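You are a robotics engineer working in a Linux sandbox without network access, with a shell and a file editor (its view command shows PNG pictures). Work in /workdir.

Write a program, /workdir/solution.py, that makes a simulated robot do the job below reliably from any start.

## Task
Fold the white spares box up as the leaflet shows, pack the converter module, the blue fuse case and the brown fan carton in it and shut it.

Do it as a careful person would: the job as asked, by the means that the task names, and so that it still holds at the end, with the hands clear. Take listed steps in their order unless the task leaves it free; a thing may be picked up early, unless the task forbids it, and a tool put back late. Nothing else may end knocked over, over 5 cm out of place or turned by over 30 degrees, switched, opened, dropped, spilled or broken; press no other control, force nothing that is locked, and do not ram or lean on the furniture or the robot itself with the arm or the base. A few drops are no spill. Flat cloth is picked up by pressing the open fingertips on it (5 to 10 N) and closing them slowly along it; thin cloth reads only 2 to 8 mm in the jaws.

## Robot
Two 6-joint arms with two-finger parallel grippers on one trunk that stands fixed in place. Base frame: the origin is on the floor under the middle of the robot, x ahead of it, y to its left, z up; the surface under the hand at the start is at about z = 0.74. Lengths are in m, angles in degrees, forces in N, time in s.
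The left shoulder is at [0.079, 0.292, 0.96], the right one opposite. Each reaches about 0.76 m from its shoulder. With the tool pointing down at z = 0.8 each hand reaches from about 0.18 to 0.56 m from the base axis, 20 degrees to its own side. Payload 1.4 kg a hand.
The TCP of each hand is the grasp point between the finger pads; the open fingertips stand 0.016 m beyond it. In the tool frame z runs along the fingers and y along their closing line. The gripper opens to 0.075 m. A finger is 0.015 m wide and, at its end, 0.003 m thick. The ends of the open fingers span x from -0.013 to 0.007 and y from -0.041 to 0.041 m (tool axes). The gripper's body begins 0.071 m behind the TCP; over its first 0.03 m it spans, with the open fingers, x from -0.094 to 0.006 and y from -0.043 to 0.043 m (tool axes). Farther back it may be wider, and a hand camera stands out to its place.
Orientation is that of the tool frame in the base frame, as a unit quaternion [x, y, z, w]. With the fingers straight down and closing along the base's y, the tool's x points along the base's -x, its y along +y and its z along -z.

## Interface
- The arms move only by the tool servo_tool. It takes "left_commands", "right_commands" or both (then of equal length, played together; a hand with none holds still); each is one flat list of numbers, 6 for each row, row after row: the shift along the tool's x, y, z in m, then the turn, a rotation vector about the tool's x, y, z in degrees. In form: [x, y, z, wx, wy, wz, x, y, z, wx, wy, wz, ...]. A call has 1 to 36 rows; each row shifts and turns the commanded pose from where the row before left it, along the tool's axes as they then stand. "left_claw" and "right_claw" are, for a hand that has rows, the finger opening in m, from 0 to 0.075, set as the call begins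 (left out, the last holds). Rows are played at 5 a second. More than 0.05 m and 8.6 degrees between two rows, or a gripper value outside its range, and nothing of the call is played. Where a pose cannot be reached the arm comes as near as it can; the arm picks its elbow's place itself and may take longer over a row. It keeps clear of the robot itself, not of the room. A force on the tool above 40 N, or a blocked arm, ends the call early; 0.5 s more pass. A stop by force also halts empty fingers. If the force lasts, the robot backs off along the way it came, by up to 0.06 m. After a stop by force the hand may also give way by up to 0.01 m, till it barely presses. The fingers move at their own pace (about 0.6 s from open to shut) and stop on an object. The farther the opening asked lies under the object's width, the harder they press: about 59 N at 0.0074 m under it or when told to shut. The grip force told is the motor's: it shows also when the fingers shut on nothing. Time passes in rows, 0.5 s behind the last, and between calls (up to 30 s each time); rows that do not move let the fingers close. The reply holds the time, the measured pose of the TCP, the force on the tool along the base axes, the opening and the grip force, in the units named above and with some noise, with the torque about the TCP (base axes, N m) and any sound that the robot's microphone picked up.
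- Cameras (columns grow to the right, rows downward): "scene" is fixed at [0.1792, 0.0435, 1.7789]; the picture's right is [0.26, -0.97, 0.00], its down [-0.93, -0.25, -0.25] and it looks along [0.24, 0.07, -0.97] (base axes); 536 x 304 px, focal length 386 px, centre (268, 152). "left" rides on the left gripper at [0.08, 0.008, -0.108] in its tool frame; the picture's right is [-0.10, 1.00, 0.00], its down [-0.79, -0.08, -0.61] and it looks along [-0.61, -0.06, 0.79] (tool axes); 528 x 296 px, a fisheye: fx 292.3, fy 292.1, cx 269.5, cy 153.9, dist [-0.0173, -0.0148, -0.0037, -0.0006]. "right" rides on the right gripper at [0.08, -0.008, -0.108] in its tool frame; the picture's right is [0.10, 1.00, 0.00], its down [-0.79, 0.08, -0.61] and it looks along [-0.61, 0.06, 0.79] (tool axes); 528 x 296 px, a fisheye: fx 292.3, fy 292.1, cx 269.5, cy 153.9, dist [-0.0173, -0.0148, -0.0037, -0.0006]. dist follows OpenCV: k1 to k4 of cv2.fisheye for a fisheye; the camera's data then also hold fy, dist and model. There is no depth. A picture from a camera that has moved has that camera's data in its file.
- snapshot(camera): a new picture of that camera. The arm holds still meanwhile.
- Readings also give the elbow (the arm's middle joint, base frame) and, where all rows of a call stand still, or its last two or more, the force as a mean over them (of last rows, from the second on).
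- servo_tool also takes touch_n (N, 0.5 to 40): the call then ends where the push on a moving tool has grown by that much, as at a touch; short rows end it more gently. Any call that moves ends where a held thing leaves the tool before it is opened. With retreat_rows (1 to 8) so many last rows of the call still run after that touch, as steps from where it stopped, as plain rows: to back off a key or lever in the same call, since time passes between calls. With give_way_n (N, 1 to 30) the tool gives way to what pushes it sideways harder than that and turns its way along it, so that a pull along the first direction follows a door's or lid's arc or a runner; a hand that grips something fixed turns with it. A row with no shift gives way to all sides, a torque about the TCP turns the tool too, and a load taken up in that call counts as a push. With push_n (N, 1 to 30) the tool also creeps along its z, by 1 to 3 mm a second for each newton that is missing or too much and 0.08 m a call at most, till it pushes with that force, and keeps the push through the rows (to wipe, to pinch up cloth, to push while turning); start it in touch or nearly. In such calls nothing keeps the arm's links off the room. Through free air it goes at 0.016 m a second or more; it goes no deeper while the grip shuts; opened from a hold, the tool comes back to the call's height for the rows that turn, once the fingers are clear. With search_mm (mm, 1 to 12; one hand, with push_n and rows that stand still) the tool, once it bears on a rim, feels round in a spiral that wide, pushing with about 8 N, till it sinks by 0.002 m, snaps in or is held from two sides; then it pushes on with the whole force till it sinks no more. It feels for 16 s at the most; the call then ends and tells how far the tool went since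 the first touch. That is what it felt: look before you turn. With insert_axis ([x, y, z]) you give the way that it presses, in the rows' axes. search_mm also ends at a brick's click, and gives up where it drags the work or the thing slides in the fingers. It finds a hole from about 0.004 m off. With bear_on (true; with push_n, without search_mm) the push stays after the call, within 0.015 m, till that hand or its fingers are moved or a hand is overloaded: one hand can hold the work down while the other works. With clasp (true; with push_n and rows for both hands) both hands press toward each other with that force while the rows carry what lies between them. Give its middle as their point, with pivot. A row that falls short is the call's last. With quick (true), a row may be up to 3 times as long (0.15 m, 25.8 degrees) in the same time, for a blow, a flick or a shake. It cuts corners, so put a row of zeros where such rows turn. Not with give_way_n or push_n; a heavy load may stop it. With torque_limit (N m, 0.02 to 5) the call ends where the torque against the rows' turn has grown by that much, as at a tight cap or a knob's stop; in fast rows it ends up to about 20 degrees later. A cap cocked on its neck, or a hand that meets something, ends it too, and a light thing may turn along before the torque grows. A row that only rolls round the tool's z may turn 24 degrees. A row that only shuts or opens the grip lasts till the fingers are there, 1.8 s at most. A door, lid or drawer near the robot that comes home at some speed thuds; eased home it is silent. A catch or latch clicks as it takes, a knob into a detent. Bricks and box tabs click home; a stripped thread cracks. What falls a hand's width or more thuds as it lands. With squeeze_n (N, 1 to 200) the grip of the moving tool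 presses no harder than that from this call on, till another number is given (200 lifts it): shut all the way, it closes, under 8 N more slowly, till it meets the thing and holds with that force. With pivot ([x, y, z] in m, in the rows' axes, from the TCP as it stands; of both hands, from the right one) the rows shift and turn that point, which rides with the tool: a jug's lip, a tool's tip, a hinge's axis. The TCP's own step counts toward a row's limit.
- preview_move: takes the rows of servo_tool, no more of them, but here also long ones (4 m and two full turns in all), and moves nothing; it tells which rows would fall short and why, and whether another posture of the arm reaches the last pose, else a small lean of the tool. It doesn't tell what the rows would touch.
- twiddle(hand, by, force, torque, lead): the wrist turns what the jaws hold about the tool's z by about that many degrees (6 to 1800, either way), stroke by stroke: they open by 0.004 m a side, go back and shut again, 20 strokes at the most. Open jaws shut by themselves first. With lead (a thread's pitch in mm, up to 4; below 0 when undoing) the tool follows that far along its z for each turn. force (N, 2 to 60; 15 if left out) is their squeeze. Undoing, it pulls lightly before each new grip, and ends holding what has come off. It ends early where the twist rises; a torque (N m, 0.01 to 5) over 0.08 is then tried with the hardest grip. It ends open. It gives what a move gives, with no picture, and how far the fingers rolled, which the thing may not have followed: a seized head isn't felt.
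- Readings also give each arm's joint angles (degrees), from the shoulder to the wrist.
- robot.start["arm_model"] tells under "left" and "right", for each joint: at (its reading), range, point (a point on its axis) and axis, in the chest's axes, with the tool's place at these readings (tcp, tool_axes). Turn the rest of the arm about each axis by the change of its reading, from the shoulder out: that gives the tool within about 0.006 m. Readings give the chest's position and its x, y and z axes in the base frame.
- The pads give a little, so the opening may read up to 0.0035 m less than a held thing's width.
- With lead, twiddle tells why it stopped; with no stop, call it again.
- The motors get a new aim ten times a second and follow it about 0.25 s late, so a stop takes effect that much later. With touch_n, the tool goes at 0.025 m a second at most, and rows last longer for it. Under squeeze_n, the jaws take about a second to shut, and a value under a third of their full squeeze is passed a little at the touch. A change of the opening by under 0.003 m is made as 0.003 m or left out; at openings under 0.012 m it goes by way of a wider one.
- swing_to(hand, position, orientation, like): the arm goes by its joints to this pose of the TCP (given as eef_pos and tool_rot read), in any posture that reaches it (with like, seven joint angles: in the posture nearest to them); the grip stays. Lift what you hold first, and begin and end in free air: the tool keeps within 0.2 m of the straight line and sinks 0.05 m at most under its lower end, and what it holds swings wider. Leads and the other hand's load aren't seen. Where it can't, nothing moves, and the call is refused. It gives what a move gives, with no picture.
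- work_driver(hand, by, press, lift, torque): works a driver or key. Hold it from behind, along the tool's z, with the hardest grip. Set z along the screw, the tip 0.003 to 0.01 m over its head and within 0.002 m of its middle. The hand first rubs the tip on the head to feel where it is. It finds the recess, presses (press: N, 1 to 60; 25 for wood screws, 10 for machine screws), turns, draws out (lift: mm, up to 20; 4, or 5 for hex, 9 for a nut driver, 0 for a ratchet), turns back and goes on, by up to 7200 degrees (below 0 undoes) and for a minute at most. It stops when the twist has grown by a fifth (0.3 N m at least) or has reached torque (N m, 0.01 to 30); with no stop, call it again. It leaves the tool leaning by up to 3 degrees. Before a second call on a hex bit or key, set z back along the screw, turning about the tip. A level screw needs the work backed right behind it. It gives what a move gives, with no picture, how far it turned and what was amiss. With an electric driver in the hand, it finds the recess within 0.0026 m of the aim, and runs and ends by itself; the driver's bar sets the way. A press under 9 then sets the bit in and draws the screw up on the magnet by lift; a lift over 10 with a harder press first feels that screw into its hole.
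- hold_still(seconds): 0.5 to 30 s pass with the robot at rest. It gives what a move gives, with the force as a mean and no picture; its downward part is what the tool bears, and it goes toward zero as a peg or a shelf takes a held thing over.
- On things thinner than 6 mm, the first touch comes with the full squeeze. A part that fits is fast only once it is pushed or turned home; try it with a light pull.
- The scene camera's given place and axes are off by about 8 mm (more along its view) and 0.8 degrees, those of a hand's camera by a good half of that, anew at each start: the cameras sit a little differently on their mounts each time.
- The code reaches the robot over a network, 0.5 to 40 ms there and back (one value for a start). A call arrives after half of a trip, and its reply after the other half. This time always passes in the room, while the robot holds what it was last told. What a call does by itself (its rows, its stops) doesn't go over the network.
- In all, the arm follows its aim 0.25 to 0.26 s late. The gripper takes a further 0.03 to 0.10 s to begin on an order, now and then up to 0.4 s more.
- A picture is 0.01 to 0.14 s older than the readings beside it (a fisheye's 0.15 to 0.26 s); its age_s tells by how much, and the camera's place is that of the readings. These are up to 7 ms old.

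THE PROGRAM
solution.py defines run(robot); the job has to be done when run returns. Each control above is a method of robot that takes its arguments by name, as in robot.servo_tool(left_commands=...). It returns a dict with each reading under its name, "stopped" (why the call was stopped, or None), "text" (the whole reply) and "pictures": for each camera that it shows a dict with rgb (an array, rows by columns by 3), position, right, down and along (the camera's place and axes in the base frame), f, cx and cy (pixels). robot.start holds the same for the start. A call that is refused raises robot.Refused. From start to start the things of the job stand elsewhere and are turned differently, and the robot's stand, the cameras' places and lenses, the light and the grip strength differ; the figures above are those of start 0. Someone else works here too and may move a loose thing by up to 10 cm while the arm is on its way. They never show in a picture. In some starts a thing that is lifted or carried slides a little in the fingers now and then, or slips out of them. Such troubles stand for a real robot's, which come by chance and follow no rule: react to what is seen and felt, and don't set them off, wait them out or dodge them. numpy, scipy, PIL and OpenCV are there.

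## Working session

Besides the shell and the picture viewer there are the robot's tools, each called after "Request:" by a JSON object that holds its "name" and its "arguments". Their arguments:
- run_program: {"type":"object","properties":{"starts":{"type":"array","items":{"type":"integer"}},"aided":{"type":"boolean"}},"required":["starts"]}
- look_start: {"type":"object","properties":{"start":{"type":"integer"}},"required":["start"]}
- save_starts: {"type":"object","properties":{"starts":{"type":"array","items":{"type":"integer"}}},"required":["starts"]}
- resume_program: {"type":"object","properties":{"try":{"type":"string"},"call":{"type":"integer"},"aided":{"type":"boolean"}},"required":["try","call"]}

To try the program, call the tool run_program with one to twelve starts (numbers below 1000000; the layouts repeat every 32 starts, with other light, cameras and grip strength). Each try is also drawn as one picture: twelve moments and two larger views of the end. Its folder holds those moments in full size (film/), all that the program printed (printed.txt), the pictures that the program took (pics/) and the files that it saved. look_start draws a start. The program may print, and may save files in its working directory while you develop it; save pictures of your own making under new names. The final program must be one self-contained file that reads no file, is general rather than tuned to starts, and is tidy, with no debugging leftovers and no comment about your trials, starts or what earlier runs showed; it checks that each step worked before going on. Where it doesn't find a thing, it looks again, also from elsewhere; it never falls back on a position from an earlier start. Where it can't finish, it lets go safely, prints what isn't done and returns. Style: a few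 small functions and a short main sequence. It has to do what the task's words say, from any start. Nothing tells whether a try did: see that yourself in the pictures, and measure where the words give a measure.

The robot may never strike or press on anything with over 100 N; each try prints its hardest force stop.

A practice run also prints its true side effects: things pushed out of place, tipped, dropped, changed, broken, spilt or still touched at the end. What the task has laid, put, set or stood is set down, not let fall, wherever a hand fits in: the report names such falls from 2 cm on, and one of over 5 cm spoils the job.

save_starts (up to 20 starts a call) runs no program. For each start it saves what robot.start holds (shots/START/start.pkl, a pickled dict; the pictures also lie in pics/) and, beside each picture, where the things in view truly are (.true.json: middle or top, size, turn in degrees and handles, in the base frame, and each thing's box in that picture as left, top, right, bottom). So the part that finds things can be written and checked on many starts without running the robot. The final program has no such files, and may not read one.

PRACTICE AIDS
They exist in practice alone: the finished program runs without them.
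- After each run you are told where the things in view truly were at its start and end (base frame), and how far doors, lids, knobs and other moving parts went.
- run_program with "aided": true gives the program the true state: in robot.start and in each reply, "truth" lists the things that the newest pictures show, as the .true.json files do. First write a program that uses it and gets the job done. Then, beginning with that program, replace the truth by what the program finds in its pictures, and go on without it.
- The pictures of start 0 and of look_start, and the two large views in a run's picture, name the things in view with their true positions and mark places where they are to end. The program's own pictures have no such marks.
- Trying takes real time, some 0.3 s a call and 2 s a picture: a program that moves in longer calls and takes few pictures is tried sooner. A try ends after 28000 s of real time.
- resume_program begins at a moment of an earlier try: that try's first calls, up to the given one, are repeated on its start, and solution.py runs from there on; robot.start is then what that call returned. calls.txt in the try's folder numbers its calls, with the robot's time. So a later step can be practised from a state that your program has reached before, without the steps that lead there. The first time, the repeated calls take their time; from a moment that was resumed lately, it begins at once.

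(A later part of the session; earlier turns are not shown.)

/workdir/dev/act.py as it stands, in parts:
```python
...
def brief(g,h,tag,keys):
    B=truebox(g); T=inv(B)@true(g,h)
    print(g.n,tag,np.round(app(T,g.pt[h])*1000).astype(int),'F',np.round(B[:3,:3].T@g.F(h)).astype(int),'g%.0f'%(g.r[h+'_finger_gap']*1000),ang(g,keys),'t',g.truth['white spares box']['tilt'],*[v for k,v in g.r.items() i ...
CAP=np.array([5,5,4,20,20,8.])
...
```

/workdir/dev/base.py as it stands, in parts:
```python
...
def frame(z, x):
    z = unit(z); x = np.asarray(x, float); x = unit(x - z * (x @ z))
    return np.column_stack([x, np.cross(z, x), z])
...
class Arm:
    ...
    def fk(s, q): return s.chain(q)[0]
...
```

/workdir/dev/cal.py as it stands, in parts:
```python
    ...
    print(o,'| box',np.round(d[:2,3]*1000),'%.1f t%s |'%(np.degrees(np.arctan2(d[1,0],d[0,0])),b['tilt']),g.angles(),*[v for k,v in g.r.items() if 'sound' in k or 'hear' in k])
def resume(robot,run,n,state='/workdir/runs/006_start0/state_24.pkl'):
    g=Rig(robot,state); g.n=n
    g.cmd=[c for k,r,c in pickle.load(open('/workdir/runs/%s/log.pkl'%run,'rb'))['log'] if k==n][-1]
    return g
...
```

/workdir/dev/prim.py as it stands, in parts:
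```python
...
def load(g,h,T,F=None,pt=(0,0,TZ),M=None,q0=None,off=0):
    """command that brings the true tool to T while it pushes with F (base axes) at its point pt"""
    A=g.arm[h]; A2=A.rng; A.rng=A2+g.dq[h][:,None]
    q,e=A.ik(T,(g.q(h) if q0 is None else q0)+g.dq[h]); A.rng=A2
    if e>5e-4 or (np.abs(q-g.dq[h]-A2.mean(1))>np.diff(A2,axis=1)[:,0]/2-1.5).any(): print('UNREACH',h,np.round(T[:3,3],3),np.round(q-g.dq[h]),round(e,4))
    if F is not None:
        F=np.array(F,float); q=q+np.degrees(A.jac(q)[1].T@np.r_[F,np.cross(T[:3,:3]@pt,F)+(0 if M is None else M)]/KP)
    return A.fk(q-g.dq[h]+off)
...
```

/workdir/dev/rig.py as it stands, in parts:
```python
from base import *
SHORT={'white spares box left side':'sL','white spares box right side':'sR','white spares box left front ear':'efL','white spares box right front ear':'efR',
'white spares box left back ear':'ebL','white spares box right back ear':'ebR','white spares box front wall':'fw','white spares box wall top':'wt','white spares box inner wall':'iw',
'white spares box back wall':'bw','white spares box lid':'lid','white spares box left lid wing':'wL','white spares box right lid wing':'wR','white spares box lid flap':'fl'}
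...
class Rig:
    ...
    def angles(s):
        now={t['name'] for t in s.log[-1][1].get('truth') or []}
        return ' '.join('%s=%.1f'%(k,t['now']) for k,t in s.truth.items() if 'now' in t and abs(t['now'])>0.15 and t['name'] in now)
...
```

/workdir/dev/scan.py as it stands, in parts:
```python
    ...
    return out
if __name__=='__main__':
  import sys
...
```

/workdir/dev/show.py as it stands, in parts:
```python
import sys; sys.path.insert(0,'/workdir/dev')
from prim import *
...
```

View /workdir/v/o.png

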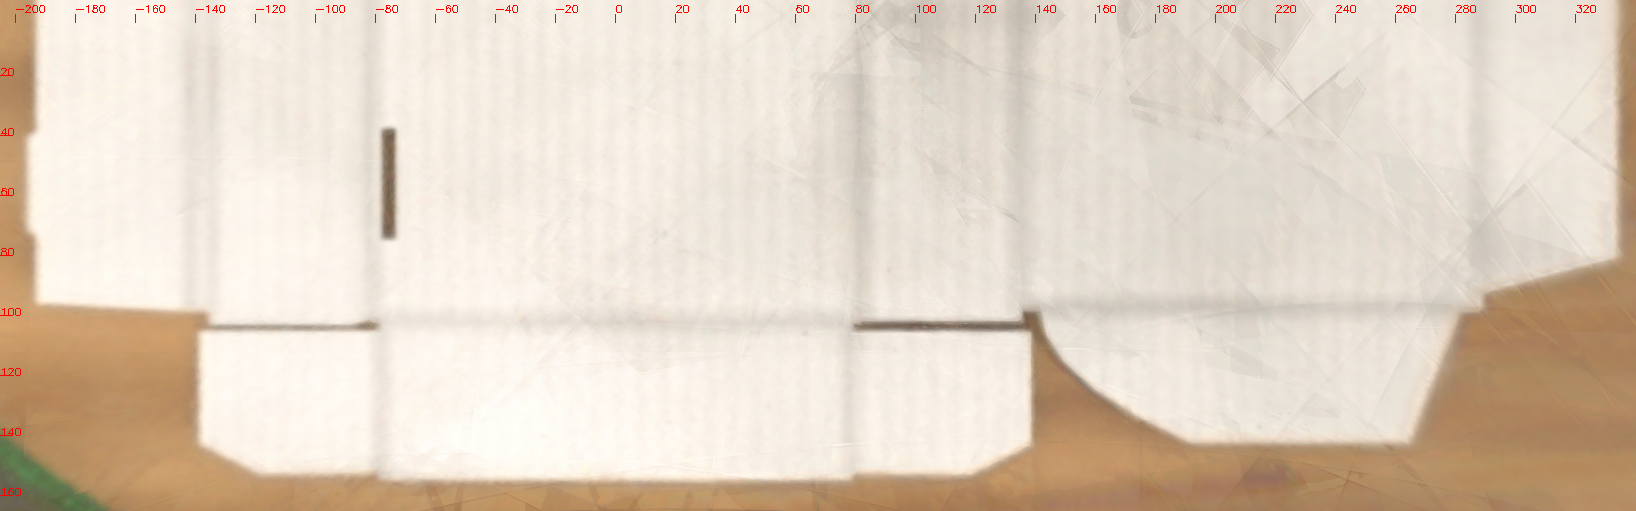

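```bash
mkdir -p /workdir/src; cd /workdir; cat > src/a_geo.py <<'EOF'
"""Fold the white spares box as its leaflet shows, pack the three spare parts in it and shut it.

Lengths are in mm and angles in degrees. The box frame lies on the table under the middle of the
box's floor, y toward the lid. A '+' in a panel's name means the +x side, away from the robot.
"""
import itertools
import re

import cv2
import numpy as np
from scipy.ndimage import map_coordinates
from scipy.optimize import least_squares
from scipy.spatial.transform import Rotation

TABLE = 740.0   # height of the table top
CARD = 3.0      # thickness of the card
TIP = 15.4      # from the TCP to the fingertips
OPEN = 75.0     # widest opening of the fingers
X, Y, Z = np.eye(3)


class Trouble(Exception):
    """A step that can't be finished."""


# ---------------------------------------------------------------- geometry

def sin(degrees):
    return np.sin(np.radians(degrees))


def cos(degrees):
    return np.cos(np.radians(degrees))


def bearing(v):
    return np.degrees(np.arctan2(v[1], v[0]))


def wrap(degrees):
    return (degrees + 180) % 360 - 180


def unit(v):
    return v / (np.linalg.norm(v, axis=-1, keepdims=True) + 1e-12)


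def rot(axis, degrees):
    return cv2.Rodrigues(np.asarray(axis, float) * np.radians(degrees))[0]


def pose(position, axes=np.eye(3)):
    T = np.eye(4)
    T[:3, :3], T[:3, 3] = axes, position
    return T


def inv(T):
    return pose(-T[:3, :3].T @ T[:3, 3], T[:3, :3].T)


def apply(T, points):
    return np.asarray(points, float) @ T[:3, :3].T + T[:3, 3]


def turn_about(point, axis, degrees):
    R = rot(axis, degrees)
    return pose(point - R @ point, R)


def from_vector(v):
    """A pose from its shift and its rotation vector."""
    return pose(v[:3], rot(v[3:6], 1))


def to_vector(T):
    return np.r_[T[:3, 3], np.degrees(Rotation.from_matrix(T[:3, :3]).as_rotvec())]


def on_table(x, y, yaw=0.0):
    return pose([x, y, TABLE], rot(Z, yaw))


def place_of(T):
    """x, y and yaw of a pose."""
    return np.array([T[0, 3], T[1, 3], bearing(T[:, 0])])


def raised(T, height):
    return pose([0, 0, height]) @ T


def pointing(camera, lean=0.0, toward=None):
    """Tool axes: the camera at that bearing, the fingers down but for a lean toward a bearing."""
    down = rot(Z, camera) @ np.diag([1.0, -1.0, -1.0])
    toward = camera + 180 if toward is None else toward
    return rot([sin(toward), -cos(toward), 0], lean) @ down


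def tip_at(point, axes, tip=(0, 0, TIP)):
    """The pose of the TCP that has a point of the tool at a given place."""
    return pose(np.asarray(point, float) - axes @ tip, axes)


# ---------------------------------------------------------------- pictures

class Picture:
    """A picture with the pose and the lens of its camera."""

    def __init__(self, data, camera=None):
        self.data = data
        axes = np.column_stack([data['right'], data['down'], data['along']])
        given = pose(np.array(data['position']) * 1000, Rotation.from_matrix(axes).as_matrix())
        self.camera = given if camera is None else camera
        self.focal = np.array([data['f'], data.get('fy', data['f'])])
        self.centre = np.array([data['cx'], data['cy']])
        rgb = data['rgb'].astype(np.float32) + 1
        lowest = rgb.min(axis=2)
        whites = rgb[lowest >= np.percentile(lowest, 96)]
        self.white = np.median(whites, axis=0)
        self.rgb = rgb / self.white

    def project(self, points):
        P = apply(inv(self.camera), points)
        if self.data.get('model') == 'fisheye':
            r = np.hypot(P[..., 0], P[..., 1]) + 1e-9
            t = np.minimum(np.arctan2(r, P[..., 2]), 1.45)
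            scale = t * np.polyval([*self.data['dist'][::-1], 1], t * t) / r
        else:
            scale = 1 / np.maximum(P[..., 2], 1.0)
        return P[..., :2] * scale[..., None] * self.focal + self.centre

    def colours(self, pixels):
        """Red, green and blue as parts of white; zero outside the picture."""
        at = [pixels[..., 1], pixels[..., 0]]
        return [map_coordinates(self.rgb[..., c], at, order=1) for c in range(3)]

    def kinds(self, blur):
        """A map of the picture: 1 on white card, -1 on wood, 0 on anything else."""
        r, _, b = np.moveaxis(self.rgb, 2, 0)
        card = (b > 0.72 * r) & (b > 0.42)
        wood = (b < 0.64 * r) & (r > 0.3)
        return cv2.GaussianBlur(card.astype(np.float32) - wood, (0, 0), blur)


EOF
cat > src/b_box.py <<'EOF'
# ---------------------------------------------------------------- the box and how it is seen

def blank():
    """Each panel's parent and outline on the flat blank: anticlockwise, the crease first."""
    def band(y0, half0, y1, half1):
        return np.sign(y1 - y0) * np.array([(-half0, 0), (half0, 0), (half1, 0), (-half1, 0)]) + \
            np.outer([y0, y0, y1, y1], [0, 1])

    def mirrored(outline, sx, sy=1):
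        outline = np.array(outline) * (sx, sy)
        return outline if sx * sy > 0 else np.roll(outline[::-1], 2, axis=0)

    side = [(101.5, 78.2), (101.5, -78.2), (155, -78.2), (155, 78.2)]
    ear = [(105, 78.2), (153, 78.2), (153, 118.7), (143, 138.8), (105, 138.8)]
    wing = [(97, 282.8), (97, 141), (108.4, 144.5), (121, 155), (131.8, 170.3), (142.6, 190.5), (142.6, 265)]
    panels = {'floor': (None, band(-81.5, 101.5, 81.5, 101.5)),
              'front': ('floor', band(-81.5, 102.7, -134.5, 102.7)),
              'top': ('front', band(-134.5, 99.2, -141.3, 99)),
              'inner': ('top', band(-141.3, 99, -193.3, 96.1)),
              'back': ('floor', band(81.5, 101.7, 134.7, 101.7)),
              'lid': ('back', band(134.7, 98, 287.5, 98)),
              'flap': ('lid', band(287.5, 93.3, 334.2, 81))}
    for sx, s in ((1, '+'), (-1, '-')):
        panels['side' + s] = ('floor', mirrored(side, sx))
        panels['front ear' + s] = ('side' + s, mirrored(ear, sx, -1))
        panels['back ear' + s] = ('side' + s, mirrored(ear, sx))
        panels['wing' + s] = ('lid', mirrored(wing, sx))
    return panels


PANELS = blank()
NAMES = list(PANELS)


def within(outline, points, margin=0.0):
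    """Which points lie in a convex anticlockwise outline."""
    along = unit(np.roll(outline, -1, axis=0) - outline)
    off = points[..., None, :2] - outline
    return (along[:, 0] * off[..., 1] - along[:, 1] * off[..., 0] > -margin).all(axis=-1)


def rim_points():
    """Points round all panels: place, outward direction, own panel, and the panel across a crease or -1."""
    rows = []
    for k, (_, outline) in enumerate(PANELS.values()):
        for a, b in zip(outline, np.roll(outline, -1, axis=0)):
            count, along = int(np.linalg.norm(b - a) / 5), unit(b - a)
            rows += [(*(a + (b - a) * (i + 0.5) / count), CARD / 2, along[1], -along[0], 0, k)
                     for i in range(count)]
    rows = np.array(rows)
    points, outward, owner = rows[:, :3], rows[:, 3:6], rows[:, 6].astype(int)
    across = np.full(len(rows), -1)
    for k, (_, outline) in enumerate(PANELS.values()):
        across[within(outline, points + outward)] = k
    points[(points[:, 1] < -193) & (np.abs(np.abs(points[:, 0]) - 55.5) < 17.5), 1] -= 2.9   # the tabs
    return points, outward, owner, across


RIM, OUTWARD, OWNER, ACROSS = rim_points()


def folded(angles):
    """Each panel's pose, from the flat blank to the box frame."""
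    poses = {'floor': np.eye(4)}
    for name in NAMES[1:]:
        parent, (a, b, *_) = PANELS[name]
        poses[name] = poses[parent] @ turn_about(np.r_[a, CARD / 2], np.r_[unit(b - a), 0], angles[name])
    return np.array(list(poses.values()))


def carried(poses, owner, points):
    return np.einsum('nij,nj->ni', poses[owner, :3, :3], points) + poses[owner, :3, 3]


class Edges:
    """The edges of white faces that a camera should see against wood or a brown cut edge."""

    def __init__(self, picture, frame, angles, leave_out=()):
        poses = frame @ folded(angles)
        eye = picture.camera[:3, 3]
        points = carried(poses, OWNER, RIM)
        ray = unit(points - eye)
        normal = poses[OWNER, :3, 2]
        outward = np.einsum('nij,nj->ni', poses[OWNER, :3, :3], OUTWARD)
        facing = -(ray * normal).sum(1)
        hidden, backed = np.zeros((2, len(RIM)), bool)
        for k, T in enumerate(poses):
            start, way = apply(inv(T), eye), (points - eye) @ T[:3, :3]
            t = (CARD / 2 - start[2]) / (way[:, 2] + 1e-9)
            hit = within(PANELS[NAMES[k]][1], start + way * t[:, None], 2.0) & (OWNER != k) & (ACROSS != k)
            hidden |= hit & (t > 0) & (t < 0.995)
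            backed |= hit & (t >= 0.995)
        fold = (ACROSS >= 0) & (facing * (ray * poses[ACROSS, :3, 2]).sum(1) > 0.01)
        cut = ACROSS < 0
        rim_shows = cut & ((ray * outward).sum(1) < -0.35)
        clear = (cut | fold) & ~backed
        keep = (clear | rim_shows) & ~hidden & (np.abs(facing) > 0.15) & ~np.isin(OWNER, leave_out)
        keep &= (np.abs(picture.project(points) - picture.centre) < picture.centre - 10).all(axis=1)
        self.owner, self.outward, self.clear = OWNER[keep], OUTWARD[keep], clear[keep]
        self.local = (RIM + np.where(cut[:, None], np.outer(np.sign(facing), Z), OUTWARD) * CARD / 2)[keep]

    def points(self, frame, angles, out=0.0):
        return carried(frame @ folded(angles), self.owner, self.local + out * self.outward)

    def find(self, picture, frame, angles, reach):
        """Per edge point: whether a white edge is found within reach (pixels), where, its normal,
        and whether anything bright lies there at all."""
        poses = frame @ folded(angles)
        at, beside = (picture.project(carried(poses, self.owner, self.local + d))
                      for d in (0, np.cross(Z, self.outward)))
        normal = unit(beside - at)[:, ::-1] * (1, -1)
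        beyond = picture.project(carried(poses, self.owner, self.local + self.outward))
        normal *= np.sign(((beyond - at) * normal).sum(1))[:, None]
        steps = np.arange(-reach - 2.5, reach + 2.6, 0.5)
        r, _, b = picture.colours(at[:, None] + normal[:, None] * steps[:, None])
        paleness = b / (r + 1e-3)
        drop = b[:, 3:-7] - b[:, 7:-3]
        inner, outer = np.s_[:, 1:-9], np.s_[:, 9:-1]
        good = (paleness[inner] > 0.62) & (paleness[inner] > paleness[outer] + 0.12) & (drop > 0.07)
        good &= (b[inner] > 0.25) & (r[outer] > 0.3 * r[inner])
        score = good * np.minimum(drop, 0.2 + drop / 10) * np.exp(-0.5 * (steps[5:-5] / reach) ** 2)
        rows, best = np.arange(len(at)), score.argmax(1)
        near = np.abs(np.arange(drop.shape[1]) - best[:, None]) <= 3
        weight = near * np.maximum(drop - drop[rows, best, None] / 2, 1e-6)
        shift = (weight * steps[5:-5]).sum(1) / weight.sum(1)
        return good[rows, best], at + normal * shift[:, None], normal, r[:, len(steps) // 2] > 0.4


def search_place(picture, frame, angles, reach, swing, step):
    """The pose within reach and swing of the given one where the box's outline fits the picture best."""
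    edges = Edges(picture, frame, angles)
    kinds = picture.kinds(2.0)
    pairs = np.array([edges.points(np.eye(4), angles, out * step)[edges.clear][::2] for out in (-0.7, 0.7)])
    line = np.arange(-reach, reach + 1, step)
    shifts = np.array(list(itertools.product(line, line, [0])))
    best = (-np.inf, frame)
    for yaw in np.arange(-swing, swing + 1, step / 2.5):
        turned = frame @ pose([0, 0, 0], rot(Z, yaw))
        pixels = picture.project(apply(turned, pairs) + shifts[:, None, None])
        seen = map_coordinates(kinds, [pixels[..., 1], pixels[..., 0]], order=0)
        score = (np.minimum(seen[:, 0], -seen[:, 1]) + 0.3 * (seen[:, 0] - seen[:, 1])).sum(1)
        best = max(best, (score.max(), pose(shifts[score.argmax()]) @ turned), key=lambda b: b[0])
    return best[1]


def search_angle(picture, frame, angles, name, low, high):
    """The angle of one crease, from low to high, that the picture bears out best."""
    def evidence(angle):
        trial = {**angles, name: angle}
        edges = Edges(picture, frame, trial, [k for k in range(len(NAMES)) if k not in branch(name)])
        found, _, _, bright = edges.find(picture, frame, trial, 2.5)
        return found.sum() - 0.4 * (bright & ~found).sum() - abs(angle - angles[name]) / 20
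    return max(np.arange(low, high + 1, 2.5), key=evidence)


def branch(name):
    """The numbers of a panel and of all that hang on it."""
    return [NAMES.index(name)] + [k for child, (parent, _) in PANELS.items() if parent == name
                                  for k in branch(child)]


def fit_box(picture, frame, angles, reaches, leave_out=(), tilt=1.0):
    """Fit the box's pose and its folded creases to a picture.

    Gives the pose, the angles, the number of edge points that agree and their share of those expected.
    """
    free = [name for name in NAMES[1:] if angles[name] != 0]
    spread = np.r_[12, 12, 5 * tilt, tilt, tilt, 4, [4] * len(free)]
    pivot = pose(apply(inv(frame), apply(picture.camera, [0, 0, 200])) * (1, 1, 0))

    def state(v):
        bent = {name: angles[name] + d for name, d in zip(free, v[6:])}
        return frame @ pivot @ from_vector(v) @ inv(pivot), {**angles, **bent}

    def misfit(v):
        off = ((picture.project(edges.points(*state(v))) - seen) * normal).sum(1)[found]
        return np.r_[off / (1 + reach / 5), v / spread]

    v = np.zeros(len(spread))
    for reach in reaches:
        edges = Edges(picture, *state(v), leave_out)
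        found, seen, normal, bright = edges.find(picture, *state(v), reach)
        count = found.sum()

        def loss(z):
            rho = np.array([z, np.ones_like(z), np.zeros_like(z)])
            rho[:, :count] = np.log1p(2 * z[:count]) / 2, 1 / (1 + 2 * z[:count]), 0 * z[:count]
            return rho
        v = least_squares(misfit, v, loss=loss, x_scale=spread, max_nfev=5).x
    agree = int((np.abs(misfit(v)[:count]) < 1).sum())
    return *state(v), agree, agree / max(1, (found | bright).sum())


EOF
cat > dev/tt.py <<'EOF'
import sys,glob,pickle,time; sys.path.insert(0,'/workdir/dev')
import numpy as np
src=''.join(open(f).read() for f in sorted(glob.glob('/workdir/src/[ab]_*.py'))); exec(src)
from base import Arm
np.set_printoptions(precision=1,suppress=True,linewidth=200)
KEY=dict(zip('fw wt iw bw lid fl sR efR ebR wR sL efL ebL wL'.split(),NAMES[1:]))
def draw(p,frame,angles,tag=''):
    im=cv2.resize(p.data['rgb'][:,:,::-1],None,fx=1,fy=1); e=Edges(p,frame,angles); f,seen,n,br=e.find(p,frame,angles,2.5)
    for u,k in zip(p.project(e.points(frame,angles)),f): cv2.circle(im,(int(u[0]*16),int(u[1]*16)),16,(255,0,0) if k else (0,0,255),-1,cv2.LINE_AA,4)
    cv2.putText(im,tag,(4,14),0,.5,(0,255,0),1); return im
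def sheet(ims,c=3,f='v/m.png'):
    ims=[cv2.resize(i,(528,296)) for i in ims]
    while len(ims)%c: ims.append(ims[0]*0)
    cv2.imwrite(f,np.vstack([np.hstack(ims[i:i+c]) for i in range(0,len(ims),c)]))
if __name__=='__main__':
    g=pickle.load(open('runs/006_start0/state_24.pkl','rb')); ims=[]; rng=np.random.default_rng(0)
    for f in sorted(glob.glob('runs/0[2-7]*/log.pkl')):
        for d in pickle.load(open(f,'rb'))['pics']:
            h=d['cam']
            if h=='scene' or 'T' not in d: continue
            T=g['arm'][h].fk(d['q']+g['dq'][h])
            if T[2,3]<.795: continue
            C=T@g['M'][h]; C[:3,3]*=1000; p=Picture(d,C); t=d['truth']; b=t['white spares box']
            B=on_table(b['centre'][0]*1000,b['centre'][1]*1000,b['yaw']); a={v:(t[k]['now'] if k in t and abs(t[k]['now'])>1.5 else 0) for k,v in KEY.items()}
            t0=time.time(); B0=B@from_vector(np.r_[rng.normal(0,5,2),0,0,0,rng.normal(0,2)]); a0={k:v+rng.normal(0,3) if v else 0 for k,v in a.items()}
            F,A,n,sh=fit_box(p,B0,a0,(18,12,7,4,2.5)); dt=time.time()-t0
            F2,A2,n2,sh2=fit_box(p,B,a,(10,7,4,2.5)); tip=T[:3,3]*1000; tip[2]=TABLE
            print(f[5:8],d['n'],h[0],n,'%.2f'%sh,'%.1fs'%dt,'tip err',apply(inv(F),tip)-apply(inv(B),tip),to_vector(inv(B)@F)[3:],'rep',apply(inv(F),tip)-apply(inv(F2),tip),' '.join('%s %.0f'%(k,A[v]-a[v]) for k,v in KEY.items() if a[v] and abs(A[v]-a[v])>1.5))
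            ims.append(draw(p,F,A,'%s/%d'%(f[5:8],d['n'])))
    sheet(ims[::max(1,len(ims)//12)][:12])
EOF
python3 dev/tt.py
```

```text
023 52 l 96 0.63 0.2s tip err [ 0.2 -0.5  2.8] [-0.1  0.2 -1.8] rep [ 0.  -0.1 -0.1] 
026 122 l 103 0.80 0.2s tip err [ 13.  -11.9   4.2] [0.7 0.1 2. ] rep [-0.   0.  -0.2] 
029 191 l 113 0.76 0.2s tip err [1.7 8.2 5.3] [-0.9 -0.2 -0.2] rep [-0.  -0.1 -0.1] fl -2
034 348 l 74 1.00 0.2s tip err [4.5 1.1 5.1] [-0.4  0.1 -0.2] rep [ 0.6 -0.1 -0.5] fl -2 ebR 2 sL 3 ebL 4
035 428 r 16 0.89 0.2s tip err [ 3.3 -2.   0.9] [0.1 0.  0.4] rep [0.2 0.3 0. ] wt -2 iw -3 ebR -3 ebL 2
036 430 r 2 0.02 0.2s tip err [ 4.9 -0.3  1.2] [-0.   0.4 -4.7] rep [ 1.3 -4.  -0.6] fw -2 iw 4 sR -4 efR 5 ebR 4 sL 2
037 447 r 69 0.59 0.2s tip err [-10.   -4.9   4.7] [-0.5  0.2 -0.2] rep [-5.7 -0.6  1.6] fw 7 wt 3 efR 2 ebR -4 ebL 2
037 459 r 66 0.79 0.2s tip err [4.6 4.2 5. ] [-1.2  0.1 -1.1] rep [ 3.  -0.2 -1.5] wt 5 ebR 5 sL 4 efL 2 ebL -7
039 376 l 87 0.97 0.2s tip err [2.1 4.1 6.2] [ 0.1  0.3 -0.3] rep [-0.4  0.  -0.1] fl -2 sR 2 efR -4 sL 3 ebL 6
039 452 r 53 0.47 0.2s tip err [ 2.1  5.5 -1.9] [0.1 0.  0.2] rep [ 1.9  0.4 -2.1] fw -3 wt -4 iw 3 fl 2 sR 4 efR -2 ebR 5 efL 5
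039 469 r 17 0.34 0.2s tip err [0.7 0.1 0.2] [-0.2  0.1  1.5] rep [-1.2  3.3 -0.7] fw 3 wt -2 iw -4 fl -4 sR 2 efR 3 sL -2 ebL -4
040 468 r 19 0.37 0.2s tip err [-0.  -4.5 -1.7] [-0.  -0.  -2.2] rep [ 2.5 -0.6 -1.5] wt 2 ebL 4
041 462 r 4 0.07 0.2s tip err [-7.  -7.  -0.4] [-0.   0.   0.7] rep [-7.3 -0.6  0.1] fw 3 wt 3 sR -4 ebR -2 sL -4 ebL -2
041 475 r 5 0.26 0.2s tip err [ 4.6 11.6  3.1] [-0.8  0.1  0.1] rep [ 3.4  4.  -0.5] wt 4 sR 3 efR 4 ebR 3 sL -7 efL 4
041 477 r 20 0.65 0.2s tip err [1.4 2.5 4.2] [-1.1  0.2 -0.3] rep [1.4 2.5 4.2] iw -6 efR -2 ebR 3 ebL -3
042 386 r 88 0.91 0.2s tip err [-5.9 -2.5 -1.5] [-0.7 -0.1 -0.4] rep [ 0.7 -0.  -0.4] ebR -7 sL 2 ebL -2
044 502 r 63 0.88 0.2s tip err [-19.1 -10.   -6.4] [ 0.6 -0.1 -0.7] rep [-19.   -1.3  -7.2] fw -2 wt -5 iw 6 efR 3 sL 3 ebL 2
045 389 l 89 0.89 0.2s tip err [-0.5  3.6  5.2] [-0.4 -0.3  0.1] rep [-0.2  0.2  1.1] sL -3
045 411 r 60 0.59 0.2s tip err [-5.7  3.6 -2.3] [ 0.2 -0.5 -0.9] rep [ 4.3  2.6 -1.3] wt 2 ebR -4 sL 3
046 479 r 29 0.55 0.2s tip err [-13.2  -5.7  -0.8] [-0.1 -0.1 -0.2] rep [-5.2  0.4  1.2] fw -2 iw -2 bw -2 sR -4 efR 2 ebR 3 ebL -4
046 491 r 39 0.41 0.2s tip err [-10.   -1.5  -3.2] [ 0.1 -0.5  0. ] rep [ 2.2 -2.8  0.3] fw 7 wt -2 iw 2 efR 2 sL -2 efL -3 ebL 9
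048 494 r 45 0.36 0.2s tip err [-10.4  10.8  -3.4] [ 0.9 -0.3 -0.5] rep [-10.4  10.8  -3.4] wt -3 iw 4 bw 9 sL -3 efL -2 ebL -4
051 389 l 90 0.92 0.2s tip err [-0.8  3.   2.1] [-0.3 -0.   0.3] rep [ 0.4 -0.3 -0.8] sL -9 efL -4 ebL 4
060 412 r 54 0.53 0.2s tip err [-9.6  3.6 -1.7] [ 0.3 -0.1 -0.7] rep [ 0.6  0.9 -0.3] wt 2 iw -2 sL -4
060 470 r 19 0.40 0.2s tip err [-6.   0.1 -0.1] [-0.1  0.1 -0.6] rep [-3.8 -0.2  0.4] fw 3 wt -2 sR -2 efR 7 ebR -2 efL -3
062 518 r 21 0.58 0.2s tip err [-5.4 -2.7  1.5] [0.1 0.  0. ] rep [-7.  -3.2  1.9] fw -3 sR 4 efR 3 ebR -2 sL -4 efL -3
063 525 r 41 0.62 0.2s tip err [-7.6  1.8 -3.7] [-0.5 -0.1 -0.4] rep [ 1.4  1.5 -0.3] fw 4 sR -2 ebR -2 sL -9 ebL -3
064 536 r 119 0.64 0.4s tip err [-0.4  1.6 -1.5] [ 0.2 -0.5 -0.6] rep [-0.9  0.6 -1.2] wt -4 iw 2 sR 3 ebR -3 sL 3
064 545 r 153 0.74 0.2s tip err [-1.8 -0.1 -1.3] [ 0.7 -0.3 -0.4] rep [-0.7 -0.7  1.4] fw 5 wt 2 iw -11 fl 4 sL -2
068 552 r 121 0.71 0.2s tip err [-0.9 -2.3 -2. ] [ 0.5 -0.5 -0. ] rep [-0.1  0.  -0. ] wt 3 fl -3 ebR -3 sL 2 ebL -2
068 560 r 140 0.71 0.3s tip err [ 1.1 -2.1 -0.8] [ 0.5 -0.3  0.1] rep [-1.9 -2.1  4.2] fw 2 sR -2 sL -3 efL 2
069 572 l 83 0.86 0.2s tip err [-3.3  8.3 -0.5] [-0.2 -0.7  0.1] rep [-1.6  1.1  0.8] fw 3 wt 5 iw -5 fl -3 efR 4 sL -3 efL -6
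069 580 l 94 0.96 0.2s tip err [-5.9  9.7 -6.3] [ 0.1 -0.5 -0.1] rep [-3.1 -2.  -2.1] fw 5 wt 5 fl -3 sR 3 sL -4 efL -2 ebL 3
070 588 l 120 0.59 0.2s tip err [ 6.6 -4.  11.6] [0.  0.1 0.1] rep [-0.2  1.8  0.6] wt -3 iw -4 fl -3 ebR -2 ebL 2
071 655 l 94 0.72 0.2s tip err [ 6.  -3.2  5.8] [ 0.2  0.5 -0.1] rep [-0.4  0.2  0.1] fw 4 wt -3 iw -2 fl 3 sR 2 sL -3 ebL -4
071 679 l 142 0.80 0.2s tip err [1.6 3.8 6.5] [0.2 0.  0. ] rep [-0. -0.  0.] wt -3 iw -2 fl -3 ebL -2
071 738 l 109 0.73 0.2s tip err [0.3 1.5 4.2] [ 0.2 -0.1 -0. ] rep [-0.7 -0.9 -1.4] fw -3 ebR -3 sL -4 ebL 3
072 766 l 106 0.80 0.3s tip err [2.3 2.5 3.5] [0.4 0.1 0.1] rep [ 0.  -0.   0.3] wt 3 fl -9 sL 2 ebL 3
073 812 l 141 0.75 0.3s tip err [-0.6 -1.7 -0.4] [ 0.2  0.1 -0.4] rep [ 0.3  0.2 -0.1] wt 6 ebR 6 wR -2 sL 3 ebL 2
075 869 r 68 0.38 0.3s tip err [-25.2   2.5   0. ] [ 0.3 -0.3  0.9] rep [-21.7   0.9  -0.5] fw -5 iw 2 bw 4 lid 2 fl 5 ebR 3 wR 4 sL -2 ebL 2
076 903 r 114 0.73 0.3s tip err [-12.1   2.8  -1.7] [-0.2 -0.6  0.5] rep [-6.7 -0.8  1.6] fw 3 iw -2 lid 5 sR 2 ebR -4 wR -6 sL -3 efL 3 ebL 3
```

View /workdir/v/m.png

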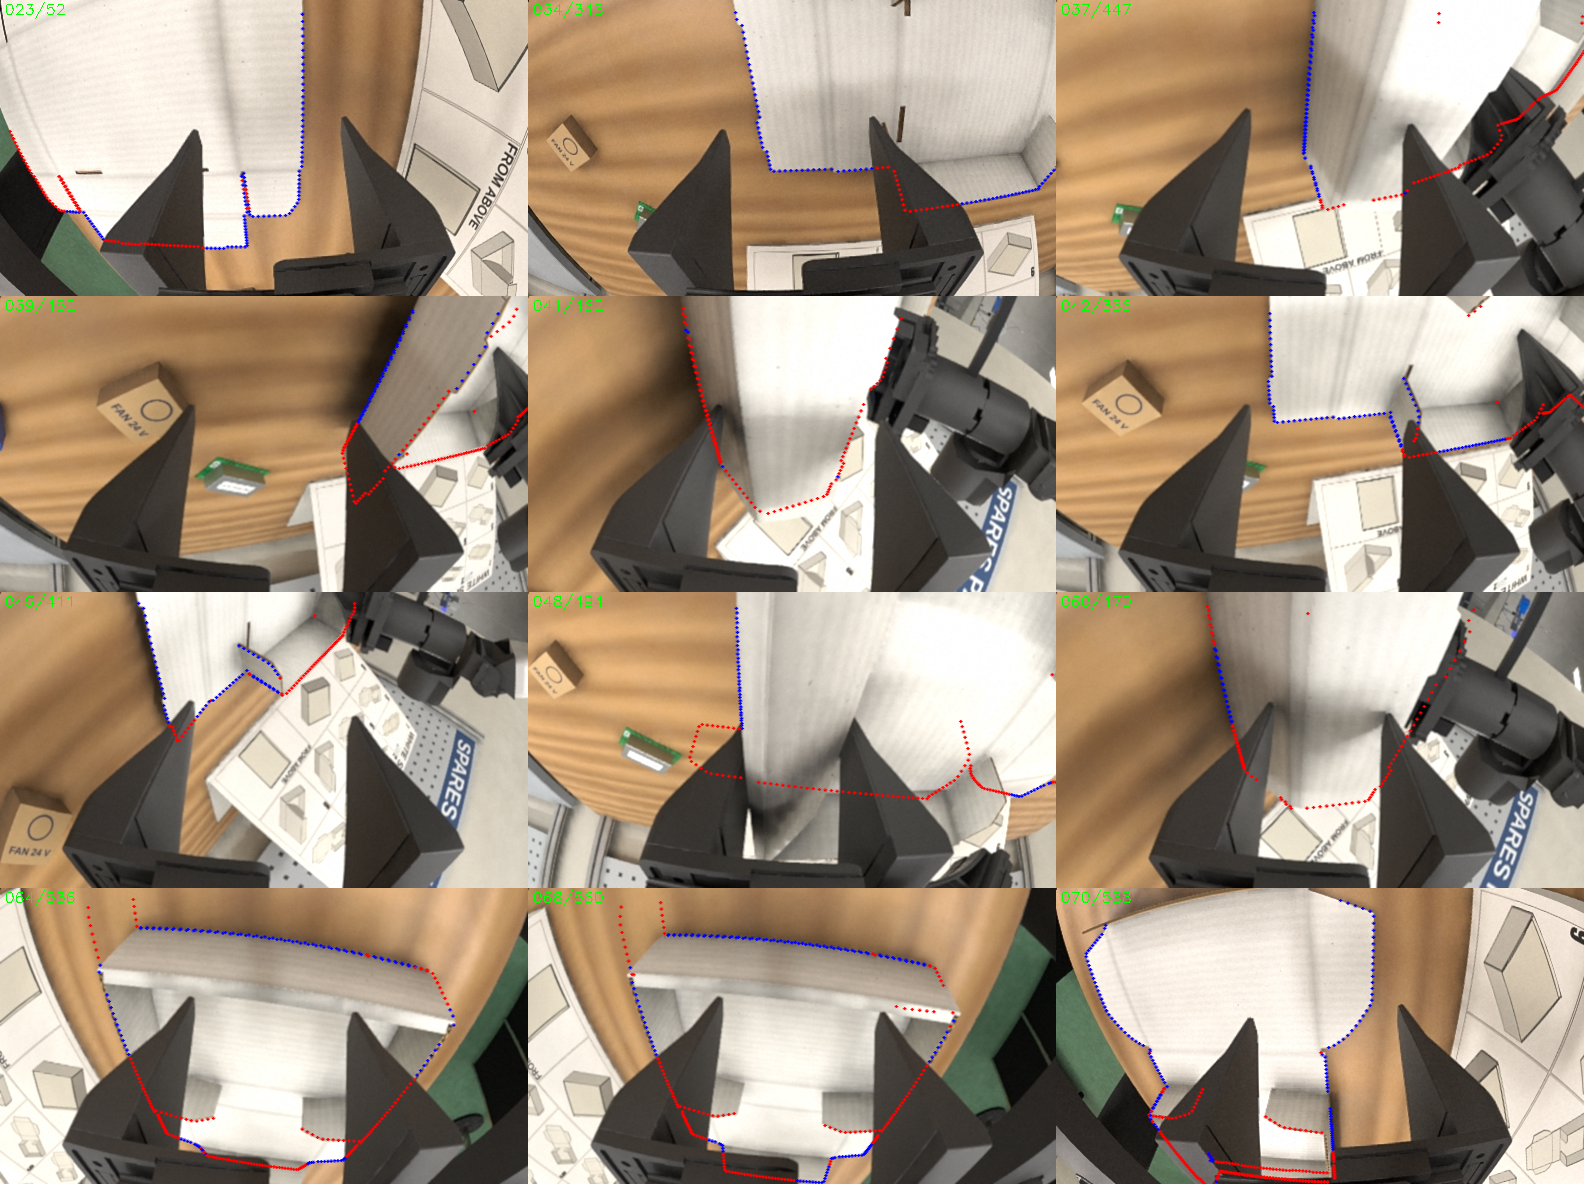

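```bash
cd /workdir; ls; ls src dev
```

```text
dev
geo.py
last.sh
pics
runs
shots
solution.py
src
start0
v
dev:
__pycache__
act.py
base.py
bundle.py
cal.py
colfit.py
colfit2.py
colfit3.py
kin1.py
maps.py
mont.py
ortho.py
plan.py
prim.py
rig.py
scan.py
show.py
stiff.py
t2.py
tips.py
tt.py

src:
a_geo.py
b_box.py
```

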